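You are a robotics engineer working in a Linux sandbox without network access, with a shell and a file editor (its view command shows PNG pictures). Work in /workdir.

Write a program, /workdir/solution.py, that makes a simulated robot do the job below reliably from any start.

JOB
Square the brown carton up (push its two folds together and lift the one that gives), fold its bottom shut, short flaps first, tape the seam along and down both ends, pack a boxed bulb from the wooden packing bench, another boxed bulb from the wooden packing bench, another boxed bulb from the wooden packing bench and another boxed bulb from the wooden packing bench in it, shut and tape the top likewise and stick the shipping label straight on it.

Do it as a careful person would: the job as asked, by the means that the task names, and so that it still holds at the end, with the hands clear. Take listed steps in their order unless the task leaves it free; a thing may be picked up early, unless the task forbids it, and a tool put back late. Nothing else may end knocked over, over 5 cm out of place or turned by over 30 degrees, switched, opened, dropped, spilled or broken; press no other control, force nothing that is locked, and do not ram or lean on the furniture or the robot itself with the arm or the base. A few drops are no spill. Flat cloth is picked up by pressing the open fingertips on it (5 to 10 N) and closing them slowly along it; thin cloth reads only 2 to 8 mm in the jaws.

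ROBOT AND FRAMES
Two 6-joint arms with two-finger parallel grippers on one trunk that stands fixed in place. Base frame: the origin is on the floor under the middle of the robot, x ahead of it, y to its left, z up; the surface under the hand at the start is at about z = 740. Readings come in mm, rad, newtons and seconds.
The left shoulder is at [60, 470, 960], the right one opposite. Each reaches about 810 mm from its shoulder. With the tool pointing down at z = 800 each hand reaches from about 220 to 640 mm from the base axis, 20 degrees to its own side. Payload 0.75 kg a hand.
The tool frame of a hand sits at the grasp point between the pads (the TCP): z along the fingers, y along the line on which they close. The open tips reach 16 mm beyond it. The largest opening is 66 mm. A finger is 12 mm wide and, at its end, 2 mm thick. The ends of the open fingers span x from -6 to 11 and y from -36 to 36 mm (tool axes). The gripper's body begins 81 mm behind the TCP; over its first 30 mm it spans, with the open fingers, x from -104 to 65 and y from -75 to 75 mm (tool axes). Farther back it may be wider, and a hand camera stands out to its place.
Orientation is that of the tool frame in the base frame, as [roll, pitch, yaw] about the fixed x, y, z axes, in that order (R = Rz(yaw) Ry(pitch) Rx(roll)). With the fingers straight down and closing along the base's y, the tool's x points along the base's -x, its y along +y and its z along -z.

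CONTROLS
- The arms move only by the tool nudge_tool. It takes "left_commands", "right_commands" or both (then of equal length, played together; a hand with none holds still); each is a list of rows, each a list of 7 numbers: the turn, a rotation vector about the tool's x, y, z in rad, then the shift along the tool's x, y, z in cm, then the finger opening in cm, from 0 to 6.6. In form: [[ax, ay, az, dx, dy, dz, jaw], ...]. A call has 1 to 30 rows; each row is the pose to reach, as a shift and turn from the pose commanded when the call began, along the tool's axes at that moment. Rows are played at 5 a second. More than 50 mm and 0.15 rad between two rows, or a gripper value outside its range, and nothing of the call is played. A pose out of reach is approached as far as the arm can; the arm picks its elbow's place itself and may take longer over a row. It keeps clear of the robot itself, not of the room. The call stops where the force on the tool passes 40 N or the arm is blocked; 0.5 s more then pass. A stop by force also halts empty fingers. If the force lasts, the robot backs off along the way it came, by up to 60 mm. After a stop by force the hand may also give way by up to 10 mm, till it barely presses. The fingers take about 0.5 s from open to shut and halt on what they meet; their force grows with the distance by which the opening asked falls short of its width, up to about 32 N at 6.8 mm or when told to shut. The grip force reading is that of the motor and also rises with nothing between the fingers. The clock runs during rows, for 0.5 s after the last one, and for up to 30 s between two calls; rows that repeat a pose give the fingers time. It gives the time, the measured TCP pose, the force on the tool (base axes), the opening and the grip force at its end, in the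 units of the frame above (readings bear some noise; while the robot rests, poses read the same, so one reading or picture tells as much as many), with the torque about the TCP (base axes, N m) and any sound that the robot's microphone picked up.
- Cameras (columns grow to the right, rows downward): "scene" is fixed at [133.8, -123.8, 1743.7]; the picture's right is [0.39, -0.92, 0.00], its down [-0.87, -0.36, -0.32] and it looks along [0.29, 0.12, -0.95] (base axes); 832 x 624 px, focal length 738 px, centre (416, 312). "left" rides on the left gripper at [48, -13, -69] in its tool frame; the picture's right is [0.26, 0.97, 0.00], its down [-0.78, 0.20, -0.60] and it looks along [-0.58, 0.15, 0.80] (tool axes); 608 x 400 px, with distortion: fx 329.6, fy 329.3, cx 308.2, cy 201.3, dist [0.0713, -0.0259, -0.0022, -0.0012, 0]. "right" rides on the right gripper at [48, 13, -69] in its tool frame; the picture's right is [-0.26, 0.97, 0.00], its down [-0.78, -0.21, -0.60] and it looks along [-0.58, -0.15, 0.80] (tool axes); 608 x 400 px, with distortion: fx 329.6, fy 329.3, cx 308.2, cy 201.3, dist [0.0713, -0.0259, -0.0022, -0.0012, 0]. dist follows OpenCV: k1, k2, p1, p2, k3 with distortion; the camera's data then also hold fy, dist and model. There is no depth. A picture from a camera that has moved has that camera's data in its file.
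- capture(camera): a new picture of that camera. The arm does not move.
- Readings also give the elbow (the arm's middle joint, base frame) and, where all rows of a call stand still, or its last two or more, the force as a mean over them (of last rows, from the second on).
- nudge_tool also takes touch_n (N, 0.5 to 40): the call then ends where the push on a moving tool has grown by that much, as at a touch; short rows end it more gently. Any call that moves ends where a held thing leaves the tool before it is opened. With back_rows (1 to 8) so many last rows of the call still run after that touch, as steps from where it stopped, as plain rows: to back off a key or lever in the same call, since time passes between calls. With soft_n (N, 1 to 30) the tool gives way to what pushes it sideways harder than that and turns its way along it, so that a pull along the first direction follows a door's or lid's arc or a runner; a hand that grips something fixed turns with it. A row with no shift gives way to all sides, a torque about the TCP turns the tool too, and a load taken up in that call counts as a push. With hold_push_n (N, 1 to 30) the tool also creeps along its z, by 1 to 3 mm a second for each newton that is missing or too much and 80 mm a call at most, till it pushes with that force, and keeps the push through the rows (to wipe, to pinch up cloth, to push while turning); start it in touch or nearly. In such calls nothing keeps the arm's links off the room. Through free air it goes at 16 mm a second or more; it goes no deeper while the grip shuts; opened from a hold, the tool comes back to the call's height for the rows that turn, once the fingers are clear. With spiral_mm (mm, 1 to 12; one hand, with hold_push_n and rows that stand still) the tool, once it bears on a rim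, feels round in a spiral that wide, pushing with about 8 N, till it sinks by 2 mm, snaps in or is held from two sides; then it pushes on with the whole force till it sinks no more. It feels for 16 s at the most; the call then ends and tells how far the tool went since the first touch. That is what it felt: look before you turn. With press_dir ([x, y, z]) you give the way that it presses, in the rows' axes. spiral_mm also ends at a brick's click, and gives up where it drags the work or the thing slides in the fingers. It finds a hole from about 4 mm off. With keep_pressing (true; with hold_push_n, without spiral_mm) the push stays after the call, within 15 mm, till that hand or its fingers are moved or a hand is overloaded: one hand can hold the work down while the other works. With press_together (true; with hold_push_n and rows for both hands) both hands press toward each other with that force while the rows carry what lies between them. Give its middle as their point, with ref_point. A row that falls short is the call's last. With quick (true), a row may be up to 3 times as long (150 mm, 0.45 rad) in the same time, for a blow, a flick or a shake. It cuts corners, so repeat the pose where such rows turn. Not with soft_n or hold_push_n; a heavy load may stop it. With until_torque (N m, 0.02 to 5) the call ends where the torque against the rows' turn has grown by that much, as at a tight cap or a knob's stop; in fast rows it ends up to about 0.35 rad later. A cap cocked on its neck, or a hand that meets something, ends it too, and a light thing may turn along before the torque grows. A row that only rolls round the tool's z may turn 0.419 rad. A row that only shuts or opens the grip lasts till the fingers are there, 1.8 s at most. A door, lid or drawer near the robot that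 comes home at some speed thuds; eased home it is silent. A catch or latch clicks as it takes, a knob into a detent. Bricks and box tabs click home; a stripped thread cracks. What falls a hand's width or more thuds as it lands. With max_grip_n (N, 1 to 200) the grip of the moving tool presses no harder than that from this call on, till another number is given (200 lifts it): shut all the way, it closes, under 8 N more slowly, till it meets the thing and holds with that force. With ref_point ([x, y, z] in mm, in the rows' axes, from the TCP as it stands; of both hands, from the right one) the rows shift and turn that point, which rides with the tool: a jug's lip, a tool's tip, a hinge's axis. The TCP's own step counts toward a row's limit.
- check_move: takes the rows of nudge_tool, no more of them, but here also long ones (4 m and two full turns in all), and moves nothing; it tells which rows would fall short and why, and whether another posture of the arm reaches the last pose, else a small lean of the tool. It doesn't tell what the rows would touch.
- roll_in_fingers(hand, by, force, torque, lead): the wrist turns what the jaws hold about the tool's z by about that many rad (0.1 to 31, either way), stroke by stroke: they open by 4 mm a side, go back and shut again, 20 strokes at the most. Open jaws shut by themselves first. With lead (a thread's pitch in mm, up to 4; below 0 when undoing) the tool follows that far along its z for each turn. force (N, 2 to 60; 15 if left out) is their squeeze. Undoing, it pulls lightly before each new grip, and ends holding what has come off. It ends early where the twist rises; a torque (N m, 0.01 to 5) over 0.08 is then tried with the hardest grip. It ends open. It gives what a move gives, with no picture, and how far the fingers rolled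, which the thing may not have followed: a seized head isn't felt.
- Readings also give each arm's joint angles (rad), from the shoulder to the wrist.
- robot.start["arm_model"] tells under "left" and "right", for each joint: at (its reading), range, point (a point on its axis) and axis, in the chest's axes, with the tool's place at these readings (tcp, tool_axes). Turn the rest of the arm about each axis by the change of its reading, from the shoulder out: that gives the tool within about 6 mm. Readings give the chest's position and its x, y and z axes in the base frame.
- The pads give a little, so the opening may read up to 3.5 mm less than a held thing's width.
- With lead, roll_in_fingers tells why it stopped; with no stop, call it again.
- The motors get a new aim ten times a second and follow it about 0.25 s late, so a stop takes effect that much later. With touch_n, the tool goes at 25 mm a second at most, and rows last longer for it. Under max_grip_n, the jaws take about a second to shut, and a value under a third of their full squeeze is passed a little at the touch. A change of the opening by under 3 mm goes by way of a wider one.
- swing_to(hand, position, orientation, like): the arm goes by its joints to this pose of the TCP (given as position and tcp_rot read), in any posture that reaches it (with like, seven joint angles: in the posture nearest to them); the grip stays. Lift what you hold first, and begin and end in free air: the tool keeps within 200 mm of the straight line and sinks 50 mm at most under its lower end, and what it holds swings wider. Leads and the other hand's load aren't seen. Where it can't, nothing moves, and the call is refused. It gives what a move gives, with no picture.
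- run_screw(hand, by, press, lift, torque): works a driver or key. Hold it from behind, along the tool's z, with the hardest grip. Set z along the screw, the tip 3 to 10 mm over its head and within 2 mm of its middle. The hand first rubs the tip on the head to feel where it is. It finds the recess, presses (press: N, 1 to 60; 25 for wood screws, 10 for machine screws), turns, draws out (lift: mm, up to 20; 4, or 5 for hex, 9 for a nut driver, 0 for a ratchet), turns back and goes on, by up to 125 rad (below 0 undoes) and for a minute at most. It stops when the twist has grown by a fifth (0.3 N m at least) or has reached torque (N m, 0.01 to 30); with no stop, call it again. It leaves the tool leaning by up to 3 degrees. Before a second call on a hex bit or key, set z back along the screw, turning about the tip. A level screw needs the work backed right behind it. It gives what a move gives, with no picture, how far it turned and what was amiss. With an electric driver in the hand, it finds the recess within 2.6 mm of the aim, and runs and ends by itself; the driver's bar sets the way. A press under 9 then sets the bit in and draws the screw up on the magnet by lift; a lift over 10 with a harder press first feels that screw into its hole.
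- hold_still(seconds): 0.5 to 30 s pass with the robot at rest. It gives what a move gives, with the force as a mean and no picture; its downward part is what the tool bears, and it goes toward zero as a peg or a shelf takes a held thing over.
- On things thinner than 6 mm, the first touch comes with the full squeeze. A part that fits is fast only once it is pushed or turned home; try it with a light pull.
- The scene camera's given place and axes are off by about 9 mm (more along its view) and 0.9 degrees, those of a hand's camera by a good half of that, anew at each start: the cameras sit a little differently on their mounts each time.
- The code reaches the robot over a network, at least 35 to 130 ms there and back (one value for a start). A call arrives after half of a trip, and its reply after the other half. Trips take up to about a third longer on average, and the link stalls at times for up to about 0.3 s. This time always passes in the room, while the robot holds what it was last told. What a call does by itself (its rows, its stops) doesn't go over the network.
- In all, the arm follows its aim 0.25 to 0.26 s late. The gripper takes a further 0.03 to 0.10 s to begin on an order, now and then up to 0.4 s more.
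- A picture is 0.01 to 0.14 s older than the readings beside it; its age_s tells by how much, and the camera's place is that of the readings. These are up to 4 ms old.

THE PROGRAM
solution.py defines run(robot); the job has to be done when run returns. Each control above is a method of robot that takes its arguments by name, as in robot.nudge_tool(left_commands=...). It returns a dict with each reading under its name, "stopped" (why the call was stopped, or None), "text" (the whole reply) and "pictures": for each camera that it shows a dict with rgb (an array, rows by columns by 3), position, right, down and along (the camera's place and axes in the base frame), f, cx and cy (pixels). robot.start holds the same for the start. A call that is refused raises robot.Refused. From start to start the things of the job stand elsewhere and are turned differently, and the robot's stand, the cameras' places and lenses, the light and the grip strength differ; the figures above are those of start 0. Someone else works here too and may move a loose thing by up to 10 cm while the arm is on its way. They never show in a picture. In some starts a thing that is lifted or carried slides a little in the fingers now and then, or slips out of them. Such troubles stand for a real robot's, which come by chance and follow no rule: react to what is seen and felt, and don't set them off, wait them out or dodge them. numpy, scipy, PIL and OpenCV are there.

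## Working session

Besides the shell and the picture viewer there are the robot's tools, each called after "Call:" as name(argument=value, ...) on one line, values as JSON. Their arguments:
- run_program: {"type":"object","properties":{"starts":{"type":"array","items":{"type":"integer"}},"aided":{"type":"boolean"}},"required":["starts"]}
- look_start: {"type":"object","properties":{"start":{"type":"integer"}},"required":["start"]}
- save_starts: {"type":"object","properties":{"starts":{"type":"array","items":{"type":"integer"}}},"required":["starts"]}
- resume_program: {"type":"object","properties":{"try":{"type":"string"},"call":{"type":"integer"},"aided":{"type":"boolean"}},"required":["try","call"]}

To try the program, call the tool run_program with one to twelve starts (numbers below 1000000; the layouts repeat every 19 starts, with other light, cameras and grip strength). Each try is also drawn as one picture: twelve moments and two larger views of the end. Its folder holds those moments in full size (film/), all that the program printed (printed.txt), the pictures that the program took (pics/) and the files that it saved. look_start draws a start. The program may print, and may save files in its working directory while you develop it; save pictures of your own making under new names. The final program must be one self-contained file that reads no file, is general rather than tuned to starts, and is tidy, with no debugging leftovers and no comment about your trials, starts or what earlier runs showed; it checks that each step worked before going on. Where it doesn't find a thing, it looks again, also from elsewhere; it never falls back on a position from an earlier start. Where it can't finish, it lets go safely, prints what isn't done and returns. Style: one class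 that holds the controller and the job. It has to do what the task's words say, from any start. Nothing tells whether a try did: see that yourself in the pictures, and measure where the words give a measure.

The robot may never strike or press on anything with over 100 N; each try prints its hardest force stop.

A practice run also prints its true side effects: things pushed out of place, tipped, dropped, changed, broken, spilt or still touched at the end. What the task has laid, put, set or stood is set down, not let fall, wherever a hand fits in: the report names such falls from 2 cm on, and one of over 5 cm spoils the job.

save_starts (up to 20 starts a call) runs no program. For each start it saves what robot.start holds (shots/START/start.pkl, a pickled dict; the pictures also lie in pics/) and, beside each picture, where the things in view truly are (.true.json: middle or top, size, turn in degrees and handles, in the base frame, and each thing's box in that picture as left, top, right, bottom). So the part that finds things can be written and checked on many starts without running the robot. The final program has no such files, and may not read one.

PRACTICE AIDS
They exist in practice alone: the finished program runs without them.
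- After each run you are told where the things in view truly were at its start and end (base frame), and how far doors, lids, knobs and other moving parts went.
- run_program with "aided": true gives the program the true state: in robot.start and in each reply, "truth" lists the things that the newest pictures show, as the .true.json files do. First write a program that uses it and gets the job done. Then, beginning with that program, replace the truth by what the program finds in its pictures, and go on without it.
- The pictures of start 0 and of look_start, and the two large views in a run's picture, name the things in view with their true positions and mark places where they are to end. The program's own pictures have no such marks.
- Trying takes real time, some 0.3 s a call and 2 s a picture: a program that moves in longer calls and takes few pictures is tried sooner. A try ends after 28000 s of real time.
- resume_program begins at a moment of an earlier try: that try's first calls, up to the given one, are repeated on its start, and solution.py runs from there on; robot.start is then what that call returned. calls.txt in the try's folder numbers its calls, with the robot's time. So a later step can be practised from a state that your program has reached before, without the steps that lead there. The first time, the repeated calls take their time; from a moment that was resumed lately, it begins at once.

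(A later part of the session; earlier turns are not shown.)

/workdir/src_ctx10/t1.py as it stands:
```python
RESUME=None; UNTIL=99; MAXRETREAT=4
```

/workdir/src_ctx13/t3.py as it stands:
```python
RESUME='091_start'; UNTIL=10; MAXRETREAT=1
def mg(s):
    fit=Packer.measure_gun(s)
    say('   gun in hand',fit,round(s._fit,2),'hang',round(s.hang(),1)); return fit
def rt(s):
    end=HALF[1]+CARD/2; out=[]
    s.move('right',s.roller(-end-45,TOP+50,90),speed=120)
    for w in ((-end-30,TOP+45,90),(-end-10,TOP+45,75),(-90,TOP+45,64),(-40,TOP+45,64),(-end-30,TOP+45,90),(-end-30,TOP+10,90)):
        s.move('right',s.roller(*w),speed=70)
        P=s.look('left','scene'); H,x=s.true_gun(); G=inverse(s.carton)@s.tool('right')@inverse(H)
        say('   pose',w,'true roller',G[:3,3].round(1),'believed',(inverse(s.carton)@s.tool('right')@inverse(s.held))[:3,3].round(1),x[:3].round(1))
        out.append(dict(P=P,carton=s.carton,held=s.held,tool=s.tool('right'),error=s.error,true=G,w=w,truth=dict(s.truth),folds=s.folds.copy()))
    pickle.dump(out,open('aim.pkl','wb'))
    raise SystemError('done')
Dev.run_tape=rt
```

```bash
cd /workdir/src; wc -l *.py; cat b.sh; cat t1.py; cat z_run.py
```

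```text
   258 a_head.py
   247 a_shapes.py
   153 b_ctrl.py
   329 c_see.py
   329 d_job.py
   253 f_tape.py
    55 g_label.py
   135 g_main.py
   209 h.py
     1 t1.py
    19 t2.py
    13 t3.py
    18 t4.py
     4 z_run.py
  2023 total
#!/bin/bash
cd /workdir/src; cat a_head.py $(ls a_[i-z]*.py 2>/dev/null) b_ctrl.py $(ls c_*.py 2>/dev/null) d_job.py f_tape.py $(ls g_*.py 2>/dev/null) h.py "$@" > ../solution.py; python3 -m py_compile ../solution.py
RESUME=None; UNTIL=99; MAXRETREAT=7


def run(robot):
    Packer(robot).run()
```

```bash
cd /workdir/src; cat f_tape.py
```

```text
    # ------------------------------------------------------------------ the tape gun

    def gun_arc(self, lying):
        """Tool poses that raise the lying gun's handle about its nose, lift it off and draw it near.

        The hand leans back meanwhile, so that the handle swivels while the gun's weight has most leverage.
        The nose is first dragged nearer where the arm would not reach, and the hand is twisted a
        little against the handle where the wrist would be at its stop.
        """
        overturned = lying[2, 2] < 0
        nose, grip = pose([ROLLER_RADIUS, 0, 29 if overturned else -29]), place(self.held, 9 * Z)
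        raised = np.linspace(0, self.hang() - 180 * overturned, 8)
        for eager, drag, twist in product((1.3, 0.7, 0), range(0, 181, 30), sorted(range(-14, 15, 2), key=abs)):
            R = (lying @ gun_grasp(180 * overturned))[:3, :3] @ turn(Z, twist)
            arc = [pose(place(lying @ pose(-drag * X * (angle != 0)) @ nose @ pose(R=turn(Y, angle)) @ inverse(nose), grip),
                        R @ turn(Y, max(min(eager * angle, raised[-1] - angle), 0))) @ pose(-9 * Z) for angle in raised]
            x, y, z = arc[-1][:3, 3]
            near = np.array([self.near_edge + 175, min(y, -560), z + 30])
            arc += [pose([x, y, z + 28], R), pose(near, turn(Z, bearing(near) - bearing((x, y))) @ R)]
            angles = [solve("right", T, 0.07) for T in arc]
            if all(q is not None and q[2] > 0.75 and q[4] > 0.3 for q in angles) and np.ptp([q[5] for q in angles]) < 1.2:
                if not eager or clearance(np.vstack([place(T, hand_outline(24)) for T in arc]), [STAND]) > 25:
                    return arc
        raise Mishap("the tape gun is out of reach")

    def shift_gun(self, gun):
        """Tip a gun that stands on edge onto its plate; draw one that lies to where it belongs."""
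        def strain(way):
            return max(np.inf if q is None else abs(q[5]) for q in (solve("right", T, 0.07) for T in way))

        start, home = (pose(place(T, HANDLE) - 2 * Z, aim(-Z, T[:3, 0])) for T in (gun, self.gun_home))
        if on_edge(gun):
            foot = pose([*place(gun, HANDLE - 22 * Z)[:2], BENCH])
            way = [foot @ pose(R=turn(np.cross(gun[:3, 2], Z), angle)) @ inverse(foot) @ start for angle in range(0, 49, 8)]
        else:
            way = [blend(start, home, t) for t in np.linspace(0, 1, 9)]
        way = [shifted(start, 150 * Z), *way, shifted(way[-1] @ pose(-50 * Z), 10 * Z), shifted(way[-1] @ pose(-50 * Z), 100 * Z)]
        way = min(([T @ pose(R=turn(Z, flip)) for T in way] for flip in (0, 180)), key=strain)
        self.swing({"right": way[0]}, 58)
        self.move("right", shifted(way[1], 45 * Z), speed=100)
        self.move("right", way[1], speed=60, touch_n=20)
        if not 14 < self.grip("right", 0, FIRM_GRIP) < 36:
            raise Mishap("the tape gun is not in the fingers")
        self.move("right", *way[2:-2], speed=70, spin=0.35)
        self.grip("right", 50)
        self.move("right", *way[-2:], speed=60)

    def gun_in_place(self):
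        """Find the gun, and bring it to its place if it has fallen or was left elsewhere."""
        for attempt in range(4):
            gun = self.find_gun()
            if self.gun_home is None:
                return gun
            off = np.linalg.norm((gun - self.gun_home)[:2] @ [-142, 51 * (gun[2, 2] > 0), 0, 1])
            if not on_edge(gun) and off < 45 + 50 * (gun[2, 2] < 0) and gun[:3, 0] @ self.gun_home[:3, 0] > cos(22):
                return gun
            self.shift_gun(gun)
        raise Mishap("the tape gun does not stay in its place")

    def take_gun(self, gun, loose):
        """Take the gun by its handle and raise it. It is carried low, in case it slips."""
        self.held = gun_grasp(GUN_HANG) if gun[2, 2] > 0 else gun_grasp(180 - GUN_HANG, 0, -11)
        views = [shifted(self.gun_arc(gun)[0] @ pose(R=turn(Y, lean)), 130 * Z) for lean in (25, 12, 0)]
        self.swing({"right": max(views, key=lambda T: solve("right", T, 0.05) is not None)}, OPEN)
        gun = self.confirm(gun_thing(gun, np.divide(KNOWN, 3)), "right", [0])
        arc = self.gun_arc(gun)
        self.move("right", goal(shifted(arc[0], 90 * Z), jaw=50), arc[0], speed=80)
        if not 14 < self.grip("right", 0, loose) < 28:
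            raise Mishap("the tape gun is not in the fingers")
        if self.gun_home is None:
            self.gun_home = gun
        self.load["right"] = GUN_WEIGHT / 2, np.zeros(3)
        self.move("right", *arc[1:-2], speed=80)
        self.grip("right", 0, FIRM_GRIP)
        self.load["right"] = GUN_WEIGHT, place(inverse(self.held), GUN_MASS_CENTRE)
        self.move("right", *arc[-2:], speed=100)

    def hang(self):
        return np.degrees(np.arctan2(self.held[0, 2], -self.held[2, 2]))

    def beside_carton(self):
        """Where the hanging gun has room to turn."""
        return pose([self.near_edge + 195, -550, BENCH + 50], self.upright_gun(0, 0, 90)[:3, :3])

    def settle_gun(self, room=0):
        """Show the gun to the left camera. One that hangs too steeply is let swivel back by its weight."""
        shown = pose([self.near_edge + 190, -520, BENCH + 50 + room], aim(turn(Z, -25) @ -X, -Z))
        self.swing({"right": shown @ gun_grasp(GUN_HANG)}, pace=0.7)
        for attempt in range(5):
            eye = np.array([230, -170, 1130]) + attempt % 2 * np.array([-20, -20, 20])
            self.swing({"left": viewpoint("left", eye, place(shown, [-130, 50, 0]))}, OPEN)
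            if self.measure_gun():
                if self.hang() < 77 or attempt > 2:
                    return
                self.swing({"right": shown @ gun_grasp(56 - 3 * attempt)}, pace=0.7)
                self.grip("right", 0, LOOSE_GRIPS[0])
                self.grip("right", 0, FIRM_GRIP)
                self.swing({"right": shown @ gun_grasp(GUN_HANG)}, pace=0.7)
        raise Mishap("the tape gun is not to be seen in the fingers")

    def fetch_gun(self):
        """Take up the gun ready for taping. One that sits badly in the fingers is laid down and taken anew."""
        for loose in LOOSE_GRIPS:
            self.take_gun(self.gun_in_place(), loose)
            self.settle_gun()
            along, _, across = place(self.held, 9 * Z) - HANDLE
            if 62 < self.hang() < 80 and abs(along) < 25 and across < -6:
                return self.swing({"right": self.beside_carton() @ self.held}, pace=0.7)
            self.put_gun_back()
        raise Mishap("the tape gun sits badly in the fingers")

    def upright_gun(self, y, z, lean):
        """The gun with its roller at (y, z) in the carton's middle plane and its handle raised by lean.

        It is aimed a little aside, against the way in which the wrist yields on the walls and on top.
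        """
        aside = np.interp(z, [TOP - 10, TOP + ROLLER_RADIUS], [-3.5, 3.5])
        return self.carton @ pose([aside, y, z], aim(-X, -Y * cos(lean) - Z * sin(lean)))

    def roller(self, y, z, lean, force=(0, 0), play=0):
        """The goal that has the roller at (y, z) in the carton's middle plane, pushing with force.

        A push turns the handle to one end of its play (-1 or 1), so the hand turns ahead by as much.
        """
        gun = self.upright_gun(y, z, lean)
        T, wrench, jaw = goal(gun @ self.held, self.carton[:3, 1:3] @ force, point=gun[:3, 3])
        return pose(T[:3, 3], turn(gun[:3, 2], HANDLE_PLAY * play) @ T[:3, :3]), wrench, jaw

    def on_top(self, x, y, heading, camera, up=0, force=0, jaw=OPEN):
        """The goal of a hand with its fingertips on the shut flaps."""
        back = cos(heading) * X + sin(heading) * Y
        R = aim(-back * cos(37) - Z * sin(37), camera * Z)
        return goal(self.carton @ tips_at([x, y, TOP + 3 + up], R), -force * Z, jaw)

    def hold_flaps(self):
        """Press both long flaps down with the left hand's open fingertips astride the seam."""
        self.swing({"left": self.on_top(0, 70, 90, -1, 150)[0]}, OPEN)
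        self.unmoved()
        self.move("left", self.on_top(0, 70, 90, -1, 70), speed=120)
        self.press_down("left", partial(self.on_top, 0, 70, 90, -1), HOLD_PRESS)
        if self.miss("left")[2] > 12:
            raise Mishap("the flaps do not shut")
        self.folds[2:] = 90

    def correct_hold(self, aside, up=0):
        """Take note that the upright gun's roller is by so much farther along the carton's x, and higher."""
        along, _, across = place(self.held, 9 * Z) - HANDLE
        self.held = gun_grasp(self.hang() - np.degrees(aside / HANDLE[0]), along + up, -11 - across)

    def run_tape(self):
        """Roll one strip up the far end, along the seam and down the near end."""
        end, low, r = HALF[1] + CARD / 2, TOP - TAPE_LEG, ROLLER_RADIUS
        on_far, on_top, on_near = ((WALL_PRESS, 0), -1), ((0, -TOP_PRESS), -1), ((-WALL_PRESS, 0), 1)
        at_side = partial(self.on_top, 64, 74, 35, 1, jaw=16)

        def roll(*waypoints, speed=25, spin=0.15):
            self.move("right", *[self.roller(*waypoint) for waypoint in waypoints], speed=speed, spin=spin)

        def miss_at(y, z):
            wanted = place(self.carton, [0, y, z])
            return (place(self.tool("right") @ inverse(self.aimed("right")), wanted) - wanted) @ self.carton[:3, :3]

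        def feel(*waypoint):
            """Press the roller on, and go by where it truly meets the carton from here on."""
            y, z, lean, (sideways, _), _ = waypoint
            for limit in (7, 5):
                roll(waypoint, speed=26)
                miss = np.clip(miss_at(y, z)[1 if sideways else 2], -limit, limit)
                if sideways:
                    self.carton = self.carton @ pose(miss * Y)
                else:
                    self.held = pose(-miss / sin(lean) * X) @ self.held
                if abs(miss) < 2.5:
                    return

        def steer(*waypoint):
            """Bring the pressed roller over the seam."""
            aside, _, seen = self.see_roller(eye)
            if seen:
                self.correct_hold(np.clip(aside, -15, 15))
            roll(waypoint, speed=35)

        roll((-end - 40, TOP + 16, 88), speed=120)
        eye = self.sight_seam()
        aside, up, seen = self.see_roller(eye)
        x, _, z = place(inverse(self.carton) @ self.tool("right") @ inverse(self.held), 0 * X)
        if not seen or abs(up - z) > 20:
            self.move("right", shifted(self.beside_carton() @ self.held, 70 * Z), speed=120)
            raise Mishap("the tape gun has slid in the fingers")
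        self.correct_hold(aside - x + 3, up - z - 3)
        roll((-end - 25, low, 92), speed=70)
        roll((-end - r, low, 92))
        feel(-end - r, low, 92, *on_far)
        roll((-end - r, TOP - 14, 90, *on_far), (-end - r, TOP - 2, 80, *on_far))
        roll((-end - r + 2, TOP + 8, 76, (4.5, -0.5), -1), (-end - 5, TOP + r + 7, 74, (1, -1), -1),
             (-end + 7, TOP + r + 6, 74, (1, -2), -1), speed=10)
        roll((-end + 9, TOP + r, 74, *on_top), (-end + 15, TOP + r, 64, *on_top), speed=10)
        for y in (-85, -65):
            steer(y, TOP + r, 64, *on_top)
        self.move("left", self.on_top(0, 70, 90, -1), self.on_top(0, 80, 90, -1, 75), speed=60)
        self.swing({"left": self.on_top(72, 92, 35, 1, 65)[0]}, 16)
        self.move("left", at_side(15), speed=80)
        self.press_down("left", at_side, HOLD_PRESS + 3)
        for y in (-40, 35):
            feel(y, TOP + r, 64, *on_top)
        roll((end - 15, TOP + r, 64, *on_top), speed=35)
        roll((end, TOP + r, 64, *on_top), (end + 6, TOP + r - 2, 64, (0, -4), -1), speed=8)
        for wider in (1, 8, 14):
            roll((end + r + 3 + wider, TOP + 2 - wider, 63, (0, 0), -1),
                 (end + r + 5 + wider, TOP - 8 - wider, 56, (0, 0), 0.3), speed=30, spin=0.25)
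            roll((end + r + 1, TOP - 16 - wider, 54, (-1, 0), 0.5), (end + r, TOP - 21 - wider / 2, 52, *on_near), speed=12)
            if miss_at(end + r, TOP - 21)[2] < 14:
                break
        feel(end + r, TOP - 24, 50, *on_near)
        roll((end + r, TOP - 32, 43, *on_near), (end + r, low, 40, *on_near))
        roll((end + r, low, 60, (-4.5, 0), 1), spin=0.2)
        roll((end + r + 12, low, 62), (end + r + 10, TOP + r + 12, 76), speed=50, spin=0.3)
        self.move("left", at_side(), at_side(60), speed=60)
        self.park("left")
        roll((-end - 35, TOP + r + 20, 76), speed=150)
        self.move("right", self.beside_carton() @ self.held)

    def put_gun_back(self):
        """Set the gun's nose down where it lay, then lower the handle about it."""
        if self.gun_has_slid():
            self.settle_gun(70)
        arc = self.gun_arc(self.gun_home)
        self.swing({"right": arc[-1]}, pace=0.7)
        self.move("right", arc[-2], speed=100)
        self.move("right", arc[-3], speed=50)
        self.grip("right", 0, LOOSE_GRIPS[0])
        self.load["right"] = GUN_WEIGHT / 2, np.zeros(3)
        self.move("right", *arc[-4::-1], speed=70)
        self.load["right"] = None
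        self.grip("right", 50)
        self.move("right", shifted(arc[0], 130 * Z), speed=100)

    def tidy_gun(self):
        """See that the gun lies as it lay at first."""
        gun = self.gun_in_place()
        if gun[2, 2] < 0:
            self.take_gun(gun, LOOSE_GRIPS[0])
            self.settle_gun()
            self.put_gun_back()
            self.gun_in_place()
        self.park("right")

    def tape(self):
        self.fetch_gun()
        self.hold_flaps()
        self.run_tape()
        self.put_gun_back()
```

```bash
cd /workdir/src; cat c_see.py
```

```text
    # ------------------------------------------------------------------ seeing

    def picture_from(self, camera, data):
        focus, centre = np.float32([data["f"], data.get("fy", data["f"])]), np.float32([data["cx"], data["cy"]]) - 0.5
        lens = np.array([[focus[0], 0, centre[0]], [0, focus[1], centre[1]], [0, 0, 1]])
        rgb, whole = (cv2.undistort(np.asarray(image, np.uint8), lens, np.array(data.get("dist", np.zeros(5)), float))
                      for image in (data["rgb"], np.ones(np.shape(data["rgb"])[:2])))
        picture = SimpleNamespace(camera=camera, rgb=rgb, focus=focus, centre=centre, given=given_pose(data))
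        if camera in HANDS:
            angles = solve(camera, picture.given @ inverse(self.on_tool[camera]))
            picture.angles = self.read_angles(camera) if angles is None else angles
        picture.pose = self.camera_pose(picture, self.error[camera])
        if camera == "scene":
            for part in self.arm_parts():
                cv2.fillConvexPoly(whole, cv2.convexHull(np.int32(pixels(picture, place(inverse(picture.pose), part)))), 0)
        picture.free = (cv2.erode(whole, np.ones((9, 9)), borderValue=0) > 0) & ~self.fingers.get(camera, np.False_)
        return picture

    def arm_parts(self):
        """Points around each link and hand."""
        cube = 32 * np.array(list(product((-1, 1), repeat=3)))
        for hand in HANDS:
            T, joints, _ = forward(hand, self.read_angles(hand) + self.error[hand][:6])
            yield from (np.r_[a + cube, b + cube] for a, b in zip(joints[1:], joints[2:]))
            yield place(T, hand_outline(OPEN))

    def capture(self, camera):
        return self.picture_from(camera, self.robot.capture(camera=camera)["pictures"][camera])

    def look(self, *cameras):
        self.wait(0.5)
        return [develop(self.capture(camera)) for camera in cameras]

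    def camera_pose(self, picture, error):
        """Where a picture was taken from, given the errors of the arm's joints and of the mount."""
        mount = pose(error[6:9], from_rotvec(error[9:]))
        if picture.camera not in HANDS:
            return picture.given @ mount
        return forward(picture.camera, picture.angles + error[:6])[0] @ self.on_tool[picture.camera] @ mount

    def search(self, item, pictures, reach, turns, step=4):
        """Try a thing at every shift and turn; return the best places with their scores, best first."""
        shifts = np.array(list(product(*[np.arange(-far, far + 1, step) for far in reach], [0])))
        moves = np.tile(np.eye(4), (len(shifts), 1, 1))
        moves[:, :3, 3] = shifts
        turned = [item.change + np.radians(angle) * np.eye(len(item.change))[5] for angle in turns]
        scores = np.array([sum(agreement(picture, [outline(item, change)], moves) for picture in pictures)
                           for change in turned])
        peaks = np.argsort(-scores.max(0))[:1000]
        return [(scores[:, k].max(), shifted(pose_of(item, turned[scores[:, k].argmax()]), shifts[k])) for k in peaks]

    def align(self, picture, things, far):
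        """Turn the pose of a picture, by up to far, till it shows the things where they are; tell how well."""
        outlines = [outline(item) for item in things]
        for tilt, roll in ((np.arange(-far, far + 0.1, 0.5), np.arange(-far, far + 0.1, 1.5)), (np.arange(-0.8, 0.9, 0.2),) * 2):
            turns = np.tile(np.eye(4), (len(tilt) ** 2 * len(roll), 1, 1))
            turns[:, :3, :3] = Rotation.from_rotvec(list(product(tilt, tilt, roll)), degrees=True).as_matrix()
            scores = agreement(picture, outlines, picture.pose @ turns @ inverse(picture.pose))
            picture.pose = picture.pose @ inverse(turns[scores.argmax()])
        return scores.max()

    def adjust(self, things, pictures, widths=(8, 6, 4, 3, 2, 2), calibrate=False):
        """Move the things and the pictures' poses till the edges fit, and with calibrate the errors too.

        Each thing is told how many of its points the pictures can show, and what share of them fits.
        """
        states = [item.change for item in things] + [self.error[camera] for camera in CAMERAS]
        spreads = [item.spread for item in things] + [ERROR_SPREAD[camera] * calibrate for camera in CAMERAS]
        spread = np.concatenate(spreads + [POSE_SLACK] * len(pictures))
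        starts = np.cumsum([0] + [len(state) for state in states] + [6] * len(pictures))
        columns = [slice(a, b) for a, b in zip(starts, starts[1:])]
        for width in widths:
            shapes = [outline(item)[0] for item in things]
            slopes = [np.array([outline(item, item.change + 1e-4 * step)[0] - quads for step in np.eye(len(item.change))])
                      .reshape(len(item.change), -1, 3) / 1e-4 for item, quads in zip(things, shapes)]
            prior = np.concatenate(states) / np.maximum(np.concatenate(spreads), 1e-9) * (np.concatenate(spreads) > 0)
            sums = squares(np.eye(len(prior), len(spread)), -prior, np.ones(len(prior)))
            tally = np.zeros((len(things), 2))
            for picture, own in zip(pictures, columns[len(states):]):
                for k, quads in enumerate(shapes):
                    (first, second, share), points, across = in_view(picture, quads, np.vstack(shapes), 8)
                    seen = place(inverse(picture.pose), points)
                    free = read(picture, picture.free, pixels(picture, seen))
                    if not free.any():
                        continue
                    miss, clear = nearest_edges(picture, pixels(picture, seen), across, width)
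                    tally[k] += free.sum(), (free & (clear > 0.1) & (np.abs(miss) < 1.6)).sum()
                    pull = np.c_[across * picture.focus, -(across * picture.focus * seen[:, :2]).sum(1) / seen[:, 2]]
                    pull /= seen[:, 2:]
                    motion = slopes[k][:, first] * (1 - share) + slopes[k][:, second] * share
                    row = np.zeros((len(points), len(spread)))
                    row[:, columns[k]] = (motion * (pull @ picture.pose[:3, :3].T)).sum(2).T
                    row[:, own] = -np.c_[pull, np.cross(seen, pull)]
                    weight = free * np.sqrt(clear / (1 + (miss / max(width / 3, 1)) ** 2)) / EDGE_NOISE
                    sums += squares(row * spread, miss, weight)
                error = self.error[picture.camera]
                gaps = np.array([gap_between(picture.pose, self.camera_pose(picture, error + step))
                                 for step in np.r_[np.zeros((1, 12)), 1e-4 * np.eye(12)]])
                row = np.zeros((6, len(spread)))
                row[:, own] = np.eye(6)
                row[:, columns[len(things) + CAMERAS.index(picture.camera)]] = (gaps[0] - gaps[1:]).T / 1e-4
                weight = 1 / POSE_SLACK / np.sqrt(1 + calibrate * ((gaps[0] / POSE_SLACK) ** 2).sum() / 25)
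                sums += squares(row * spread, gaps[0], weight)
            step = np.linalg.solve(sums[:, :-1], sums[:, -1]) * spread
            for state, own in zip(states, columns):
                state += step[own]
            for picture, own in zip(pictures, columns[len(states):]):
                picture.pose = picture.pose @ pose(step[own][:3], from_rotvec(step[own][3:]))
        for item, (count, hits) in zip(things, tally):
            item.count, item.fit = count, hits / max(count, 1)

    def find_bulbs(self, pictures, count, standing=False):
        """The places on the bench that look most like a boxed bulb that lies, or else stands on end."""
        places = self.search(bulb_thing(pose([430, 150, BENCH + BULB[2]])), pictures, (200, 300), range(0, 180, 8))
        if standing:
            places += self.search(bulb_thing(pose([430, 150, BENCH + BULB[0]], turn(Y, 90))), pictures, (200, 300), range(0, 90, 9))
        bulbs = []
        for score, T in sorted(places, key=lambda scored: -scored[0]):
            ends = place(T, [-30 * X, 0 * X, 30 * X])
            if len(bulbs) < count + 6 and all(clearance(ends, [(bulb.guess, BULB)]) > 16 for bulb in bulbs):
                bulbs.append(bulb_thing(T))
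                self.adjust(bulbs[-1:], [copy(picture) for picture in pictures], (5, 4, 3, 2, 2))
                bulbs[-1].merit = bulbs[-1].fit ** 2 * score
        return sorted(bulbs, key=lambda bulb: -bulb.merit)[:count]

    def best_place(self, shape, middle, pictures, reach, turns, witnesses=()):
        """The place of a thing in these pictures. Of close rivals, witnesses with doubtful poses pick one."""
        places, rivals = self.search(thing(shape, pose(middle)), pictures, reach, turns), []
        for score, T in places:
            if len(rivals) < 8 and score >= 0.6 * places[0][0] and all(apart(T, other.guess)[0] > 25 for other in rivals):
                rivals.append(thing(shape, T))
                rivals[-1].merit = score + sum(self.align(copy(picture), rivals[-1:], 6) for picture in witnesses)
        return max(rivals, key=lambda rival: rival.merit)

    def calibrate(self, scene, close):
        """Fit the arms' and the cameras' errors to the survey's pictures; return the things in them."""
        for hand in HANDS:
            brightest = np.max([picture.rgb.max(2) for picture in close if picture.camera == hand], axis=0)
            self.fingers[hand] = cv2.dilate((brightest < 110).astype(np.uint8), np.ones((9, 9))) > 0
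        for picture in scene + close:
            picture.free &= ~self.fingers.get(picture.camera, np.False_)
            develop(picture)
        things = [self.best_place(blank_shape, (410, -230, BENCH), scene, (120, 200), np.arange(-36, 37, 1.5), close),
                  self.best_place(label_shape, (620, 150, BENCH + FEEDER), scene, (140, 200), range(-45, 46, 5), close),
                  *self.find_bulbs(scene, 4)]
        self.adjust(things, scene, (4, 3, 2))
        for picture in close:
            self.align(picture, things, 7.5)
        self.adjust(things, scene + close, (6, 6, 6, 6, 5, 4, 3, 3), calibrate=True)
        for picture in scene + close:
            picture.pose = self.camera_pose(picture, self.error[picture.camera])
            self.align(picture, things, 1.5)
        things[2:] = [self.best_place(bench_shape, (265, 400, BENCH), scene + close, (80, 140), np.arange(-2, 2.1, 0.5)),
                      *self.find_bulbs(scene[:1] + close[::2], 4)]
        self.adjust(things, scene + close, (6, 5, 4, 4, 3, 3, 3, 3, 2, 2, 2, 2), calibrate=True)
        return things

    def survey(self):
        """Calibrate the arms and the cameras on the things on the bench, and note where those lie."""
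        for hand in HANDS:
            self.synchronise(hand)
        self.park()
        scene, close = [self.capture("scene")], []
        for hand in HANDS:
            for index, q in enumerate(SURVEY):
                self.swing({hand: forward(hand, q)[0]}, OPEN)
                self.wait(0.5)
                close.append(self.capture(hand))
                if index == 4 or (hand, index) == ("right", 2):
                    scene.append(self.capture("scene"))
            self.park(hand)
        things = self.calibrate(scene, close)
        for hand in HANDS:
            self.synchronise(hand)
        if things[0].fit < 0.75 or things[1].fit < 0.6:
            self.error, self.fingers = {c: np.zeros(12) for c in CAMERAS}, {}
            raise Mishap("the pictures do not agree")
        self.blank, self.label, corner, *bulbs = map(pose_of, things)
        self.near_edge, self.left_end = corner[:2, 3]
        self.bulbs = dict(enumerate(sorted(bulbs, key=lambda T: -T[1, 3])))

    def scan(self, item, pictures, index, values):
        """Set one of a thing's further measures to the value that suits the pictures best."""
        changes = np.tile(item.change, (len(values), 1))
        changes[:, 6 + index] = values - item.more[index]
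        scores = [sum(agreement(picture, [outline(item, change)], np.eye(4)[None])[0] for picture in pictures)
                  for change in changes]
        item.change = changes[np.argmax(scores - 0.08 * np.abs(changes[:, 6 + index]))]

    def likeliest(self, item, pictures):
        """A thing's place near where it is expected, or farther off if it shows much better there."""
        near = self.search(item, pictures, (20, 20), range(-6, 7, 2))[0]
        far = self.search(item, pictures, (120, 120), range(-39, 40, 3))[0]
        return far[1] if far[0] > max(1.2 * near[0] + 6, 28) else near[1]

    def locate(self, item, pictures):
        """Fit a thing to pictures from some way off."""
        item.guess = self.likeliest(item, pictures)
        for index in np.flatnonzero(item.spread[6:] > 10):
            self.scan(item, pictures, index, np.arange(max(item.more[index] - 60, -45), 91, 3))
        self.adjust([item], pictures, (5, 4, 3, 3, 2, 2))
        return item

    def confirm(self, item, hand, turns=range(-6, 7, 2)):
        """Just before a hand takes hold, fit a thing once more from close by; return its pose."""
        picture, = self.look(hand)
        fitted = [thing(item.shape, self.search(item, [picture], (far, far), turns, 1.5)[0][1], item.spread) for far in (6, 15, 27)]
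        for each in fitted:
            self.adjust([each], [picture], (5, 4, 3, 3, 2))
        best = max(fitted, key=lambda each: each.fit - apart(item.guess, each.guess)[0] / 400)
        if best.fit < 0.66 or colour_share(picture, best) < 0.72 or apart(item.guess, best.guess)[0] > 20:
            raise Mishap("it is not where it was")
        return pose_of(best)

    def unmoved(self):
        """Make sure that the carton has not been moved while the hands were on their way."""
        item = self.carton_thing()
        if apart(self.likeliest(item, self.look("scene")), item.guess)[0] > 14:
            raise Mishap("the carton is not where it was")

    def watch(self, target, hands=HANDS, attempt=0):
        """Draw the hands back to either side, their cameras on the target; elsewhere for later attempts."""
        eyes = {h: np.r_[target[:2] + [-50 - 25 * attempt, (370 - 45 * attempt) * SIDE[h]], 1100 + 20 * attempt] for h in hands}
        self.swing({h: viewpoint(h, np.clip(eye, [200, -620, 0], [430, 620, 2000]), target) for h, eye in eyes.items()}, OPEN)
        return self.look(*hands, "scene")

    def find(self, items, hands=HANDS):
        """Look for a thing that is in one of several states, the likeliest first; later on, far and wide."""
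        for attempt in range(3):
            pictures = self.watch(items[0].guess[:3, 3], hands, attempt)
            guesses = [self.search(item, pictures, (180, 240), range(-88, 89, 4), 6)[0][1] if attempt == 1 else item.guess
                       for item in items]
            fitted = [self.locate(thing(item.shape, T, item.spread, item.more), pictures) for item, T in zip(items, guesses)]
            best = max(fitted, key=lambda item: item.fit + 0.03 * (item is fitted[0]))
            if best.fit > 0.6:
                self.pictures = pictures
                return best
        raise Mishap("it is not to be seen")

    def carton_thing(self):
        """The carton as it should be now. Only a standing carton's upper flaps are in doubt."""
        if self.folds is None:
            return thing(blank_shape, self.blank)
        standing = self.carton[2, 2] > 0.5
        flaps = [25 * (standing and angle < 90) for angle in self.folds[2:]]
        return thing(carton_shape, self.carton, (*FLAT, 4 * (self.folds[1] < 90 and min(self.folds[2:]) < 90), 0, *flaps), self.folds)

    def find_carton(self, *earlier):
        """Find the carton as it should be now, or else in one of its earlier states."""
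        found = self.find([self.carton_thing(), *earlier], ["right"] if self.has_label else HANDS)
        if found.shape is blank_shape:
            self.blank, self.folds = pose_of(found), None
        else:
            self.carton, self.folds = pose_of(found), found.more + found.change[6:]
            self.folds[2:] = 90 if min(self.folds[2:4]) > 72 else np.minimum(self.folds[2:], 89)

    def look_for_bulbs(self):
        """Find anew all the bulbs that are not packed yet."""
        pictures = self.watch(np.array([400, 150, BENCH]), ["left"]) + self.watch(np.array([400, 280, BENCH]), ["left"], 2)[:1]
        found = self.find_bulbs(pictures, len(self.bulbs), standing=True)
        for index in sorted(self.bulbs, key=lambda k: min(apart(self.bulbs[k], bulb.guess)[0] for bulb in found)):
            nearest = np.argmin([apart(self.bulbs[index], bulb.guess)[0] for bulb in found])
            self.bulbs[index] = pose_of(found.pop(nearest))

    def find_gun(self):
        """Find the tape gun on the right half of the bench, lying on either face or standing on edge."""
        pictures = []
        for eye in ((320, -500, 1100), (410, -600, 1080), (250, -620, 1050)):
            self.swing({"right": viewpoint("right", np.array(eye), np.array([450, -530, BENCH]))}, OPEN)
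            pictures += self.look("right")
            for height, R in ((29, np.eye(3)), (150, turn(X, 90) @ turn(Z, 158)), (29, turn(X, 180))):
                gun = gun_thing(pose([540, -560, BENCH + height], R))
                gun.guess = self.search(gun, pictures[-2:], (320, 290), range(0, 360, 4), 5)[0][1]
                self.adjust([gun], pictures)
                if gun.fit > 0.65 and gun.count > 60 and colour_share(pictures[-1], gun) > 0.7:
                    return pose_of(gun)
        raise Mishap("the tape gun is not to be seen")

    def measure_gun(self):
        """See with the left camera how the gun sits in the right hand's fingers; tell if that worked."""
        picture, = self.look("left")
        hangs, slides, below = np.arange(20, 121), np.arange(-76, 31, 2), -10 - place(self.held, 9 * Z)[2]
        scores = np.array([agreement(picture, [outline(thing(gun_shape, T))], np.array([pose(-by * T[:3, 0]) for by in slides]))
                           for T in (self.tool("right") @ inverse(gun_grasp(hang, 0, below)) for hang in hangs)])
        row, column = np.unravel_index(scores.argmax(), scores.shape)
        gun = thing(held_gun_shape, self.tool("right"), (4, 4, 4, 0, 0, 0, 20, 4, 1.5), (hangs[row], -2, below))
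        gun.change[7] = slides[column] + 2
        self.adjust([gun], [picture], (8, 6, 5, 4, 3, 3, 2, 2))
        if gun.fit > 0.5:
            self.held = gun_grasp(*gun.more + gun.change[6:])
        return gun.fit > 0.5

    def sight_seam(self):
        """Where the left camera, which looks along the seam, is in the carton's frame."""
        picture, = self.look("left")
        self.align(picture, [thing(seam_shape, self.carton)], 3)
        return inverse(self.carton) @ picture.pose

    def see_roller(self, eye):
        """The roller's x and z in the carton's frame as seen from there, and whether it shows clearly."""
        picture, = self.look("left")
        expected = place(inverse(self.carton) @ self.tool("right") @ inverse(self.held), 0 * X)
        grid = expected + np.stack(np.meshgrid(np.arange(-72, 73), 0, np.arange(-45, 46)), -1)[0]
        red, _, blue = read(picture, picture.tone, pixels(picture, place(inverse(eye), grid))).T + 1
        paleness = cv2.morphologyEx(np.minimum(blue / red, 0.55), cv2.MORPH_OPEN, np.ones((15, 1)))
        tape = np.pad(np.zeros((30, 48), np.float32), ((8, 0), (8, 8)), constant_values=1)
        _, match, _, (x, z) = cv2.minMaxLoc(cv2.matchTemplate(paleness, tape, cv2.TM_CCOEFF_NORMED))
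        return expected[0] + x - 40.5, expected[2] + z - 26, match > 0.6

    def gun_has_slid(self):
        """Whether the right camera misses the red handle's end behind the fingers."""
        red, green, _ = self.look("right")[0].tone[330:385, 230:380].T + 1
        return np.percentile(green / red, 15) > 0.68

    def tape_shows(self):
        """Whether the newest pictures show tape along the seam and down both ends."""
        end = HALF[1] + CARD
        quads = outline(self.carton_thing())[0]
        for y, z in ((-end, TOP - 30), (-90, TOP + 1), (0, TOP + 1), (90, TOP + 1), (end, TOP - 30)):
            points = place(self.carton, [[x, y, z] for x in (-8, 8, -50, 50)])
            tints = []
            for picture in self.pictures:
                at = pixels(picture, place(inverse(picture.pose), points))
                if (read(picture, picture.free, at) & unhidden(points, picture.pose[:3, 3], quads)).all():
                    red, green, _ = read(picture, picture.tone, at).T + 1
                    tints.append(min((green / red)[:2]) / min((green / red)[2:]))
            if tints and min(tints) > 0.955:
                return False
        return True
```

```bash
cd /workdir/src; cat g_main.py g_label.py; cat t3.py
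```

```text
    def put_label_on(self):
        if not self.has_label:
            self.take_label()
        self.stick_label()

    def label_shows(self):
        """Whether the newest pictures show the label lying straight on the carton."""
        label = self.locate(thing(partial(label_shape, BROWN), shifted(self.label_spot(), Z)), self.pictures)
        return label.fit > 0.6 and np.less(apart(pose_of(label), self.label_spot()), (25, 0.17)).all()

    # ------------------------------------------------------------------ getting clear

    def draw_back(self, hand, height=1050):
        """Take a hand back along its fingers, then up, as far as it reaches."""
        way = [self.aimed(hand)]
        for step in [5 * Z - 15 * way[0][:3, 2]] * 2 + [20 * Z] * 20:
            if way[-1][2, 3] < height and solve(hand, shifted(way[-1], step), 0.05) is not None:
                way.append(shifted(way[-1], step))
        self.move(hand, *way, speed=100)

    def return_bulb(self):
        if self.taken_from is not None and self.opening("left") > 42:
            self.draw_back("left", 1000)
            self.set_down(self.taken_from)

    def return_gun(self):
        if self.load["right"] is not None and self.opening("right") > 14:
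            if np.linalg.norm((self.aimed("right") - self.carton)[:2, 3]) < 300:
                self.draw_back("right", 1150)
            self.put_gun_back()

    def let_go(self, hand):
        self.load[hand] = self.taken_from = None
        if hand == "right" or not self.has_label:
            self.grip(hand, OPEN)
        self.draw_back(hand)

    def retreat(self):
        """Put back what the hands hold and get them clear, as far as that goes."""
        for part in (partial(self.synchronise, "left"), self.return_bulb, partial(self.let_go, "left"),
                     partial(self.synchronise, "right"), self.return_gun, partial(self.let_go, "right"), self.park):
            try:
                part()
            except (Mishap, self.robot.Refused) as mishap:
                print("Getting clear:", mishap)

    # ------------------------------------------------------------------ the job

    def bring(self, where):
        """Move the carton to the place for a step, unless it is about there."""
        for attempt in range(2):
            if self.folds is None:
                now, spot, go = self.blank, self.blank_spot(), self.drag_blank
            else:
                now, spot = self.carton, where(self.carton[2, 3] - BENCH) @ pose(R=self.carton_level())
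                go = partial(self.shift_carton, spot)
            if np.less(apart(now, spot), (35, 0.2) if self.folds is None else (18, 0.09)).all():
                return
            self.doubts = [self.carton_thing()]
            go()
            self.see_carton()

    def see_carton(self):
        self.find_carton(*self.doubts)
        self.doubts = []

    def work(self, where, act, done):
        """Do a step on the carton at its place, and see whether it worked."""
        if self.doubts:
            self.see_carton()
            if done():
                return
        if where and not self.has_label:
            self.bring(where)
        self.doubts = [self.carton_thing()]
        act()
        self.see_carton()
        if not done():
            raise Mishap("the pictures show that it did not work")

    def turn_upright(self):
        """Take the carton's taped side as its bottom from here on."""
        self.carton, self.folds = self.carton @ pose(R=turn(Y, 180)), np.array([0.0, 90, 0, 0, 0, 0])

    def steps(self):
        """The job as a list of what is to be done and how."""
        def step(what, where, act, done):
            return what, partial(self.work, where, act, done)

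        def roll(what, where, above, up):
            return step(what, where, partial(self.roll_carton, HALF[2] + FLAP, above), lambda: self.carton[:3, 2] @ up > 0.7)

        def close(side):
            fold, work = f"fold the {side} shut", self.work_spot
            return [step(fold, work, partial(self.crease_flap, -1), lambda: self.folds[2] > 18 and min(self.folds[4:]) > 35),
                    step(fold, work, partial(self.crease_flap, 1), lambda: self.folds[3] > 18),
                    step(fold, work, self.press_flaps, lambda: min(self.folds[2:]) > 38),
                    step(f"tape the {side}", self.station, self.tape, lambda: min(self.folds[2:]) == 90 and self.tape_shows())]

        quarters = (-1, 1), (-1, -1), (1, 1), (1, -1)
        return [("find the things", self.survey),
                *[("move the bulbs out of the way", partial(self.clear_bulb, index)) for index in range(4)],
                step("square the carton up", self.blank_spot, self.square, lambda: self.folds is not None),
                roll("stand the carton on end", None, HALF[2] + FLAP, Z),
                *close("bottom"),
                roll("turn the carton over", self.work_spot, TOP, X),
                roll("turn the carton over", self.work_spot, TOP, -Z),
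                ("turn the carton over", self.turn_upright),
                step("open the top", self.work_spot, self.spread_flaps, lambda: max(self.folds[2:4]) < -8),
                *[step(f"pack bulb {index + 1}", self.work_spot, partial(self.pack_bulb, index, *quarter),
                       lambda index=index: index not in self.bulbs) for index, quarter in enumerate(quarters)],
                *close("top"),
                step("stick the label on", self.station, self.put_label_on, self.label_shows),
                ("put the tape gun back", self.tidy_gun)]

    def attempt(self, what, step):
        """Do a step; after a mishap get clear and try again. Tell whether it is done."""
        for attempt in range(TRIES):
            self.again = attempt > 0
            try:
                step()
                return True
            except (Mishap, self.robot.Refused) as mishap:
                print(f"Trying to {what}: {mishap}")
                self.retreat()
        return False

    def run(self):
        steps = self.steps()
        for number, (what, step) in enumerate(steps):
            if not self.attempt(what, step):
                print("Not done:", "; ".join(dict.fromkeys(what for what, _ in steps[number:])))
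                return
        print("The carton is packed, taped and labelled.")

    # ------------------------------------------------------------------ the label

    def on_label(self, label, along=0, up=0, jaw=None):
        """The left hand's goal with the label's near end between its fingertips."""
        R = turn(Z, self.label_twist) @ aim(X * cos(LABEL_PITCH) - Z * sin(LABEL_PITCH), Y)
        return goal(label @ tips_at([LABEL_PINCH - LABEL[0] + along, 0, up], R), jaw=jaw)

    def take_label(self):
        """Lift the label's free end with one finger, pinch it and peel it off the feeder."""
        if self.again:
            self.label = pose_of(self.find([thing(label_shape, self.label)], ["left"]))
        for self.label_twist in (0, -8, -16):
            if solve("left", self.on_label(self.label, 5)[0], 0.12) is not None:
                break
        self.swing({"left": self.on_label(self.label, -45, 50)[0]}, OPEN)
        self.label = self.confirm(thing(label_shape, self.label, KNOWN), "left")
        self.move("left", self.on_label(self.label, -25, jaw=30), self.on_label(self.label), speed=50)
        self.move("left", self.on_label(self.label, 0, 2, 14), self.on_label(self.label, 2, 12, 8), speed=15)
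        self.grip("left", 0)
        self.move("left", self.on_label(self.label, 12, 52), speed=30)
        self.move("left", self.on_label(self.label, 5, 130), speed=70)
        self.has_label = True
        self.move("left", shifted(self.aimed("left"), [420 - self.aimed("left")[0, 3], 0, 30]), speed=120)

    def label_spot(self):
        """On one long flap, overlapping the tape and reading along it."""
        return self.carton @ flat(LABEL_ACROSS, 0, TOP, -90)

    def stick_label(self):
        """Lay the label on a flap, far end first; hold it there while the fingers leave; press it on."""
        def pressing(x, y, up=0, force=0):
            return self.on_top(LABEL_ACROSS + x, y, 200, -1, up, force)

        def press(x, y):
            self.move("right", pressing(x, y, 14), speed=90)
            self.press_down("right", partial(pressing, x, y), 12)

        label = self.label_spot()
        self.swing({"left": self.on_label(label, 30, 125)[0], "right": pressing(-120, -90, 60)[0]})
        self.unmoved()
        self.move("left", self.on_label(label, 31, 80), speed=60)
        self.move("left", self.on_label(label, 30, 68), speed=15)
        self.move("left", *[self.on_label(label, 100 * (1 - cos(a)) + 2, 100 * sin(a)) for a in (35, 25, 15, 8)], speed=25)
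        press(0, -19)
        self.has_label = False
        self.grip("left", 14)
        self.move("left", self.on_label(label, -25, 22), speed=20)
        self.move("left", self.on_label(label, -70, 70), speed=80)
        self.park("left")
        spots = (0, -19), (22, -14), (22, 20), (-26, 12), (-26, -22), (0, 17)
        for last, spot in zip(spots, spots[1:]):
            self.move("right", pressing(*last, 14), speed=60)
            press(*spot)
        self.move("right", pressing(*spots[-1], 70), speed=80)
RESUME=None; UNTIL=0; MAXRETREAT=9
def go(s):
    s.run(); s.carton=s.station(136)
    for i in range(4):
        say('== fetch',i,round(s.reply['time']))
        if not s.attempt('fetch',s.fetch_gun): return say('FAILED')
        if i==3: s.put_gun_back(); break
        if i==1: s.swing({'right':s.gun_arc(s.gun_home)[-1]},pace=.7)
        if i==2: s.swing({'right':blend(s.aimed('right'),s.gun_arc(s.gun_home)[-1],.5)},pace=.7)
        try: s.grip('right',OPEN)
        except Mishap: pass
        s.wait(1); Packer.retreat(s)
    s.attempt('tidy',s.tidy_gun); say('== end',round(s.reply['time']))
```

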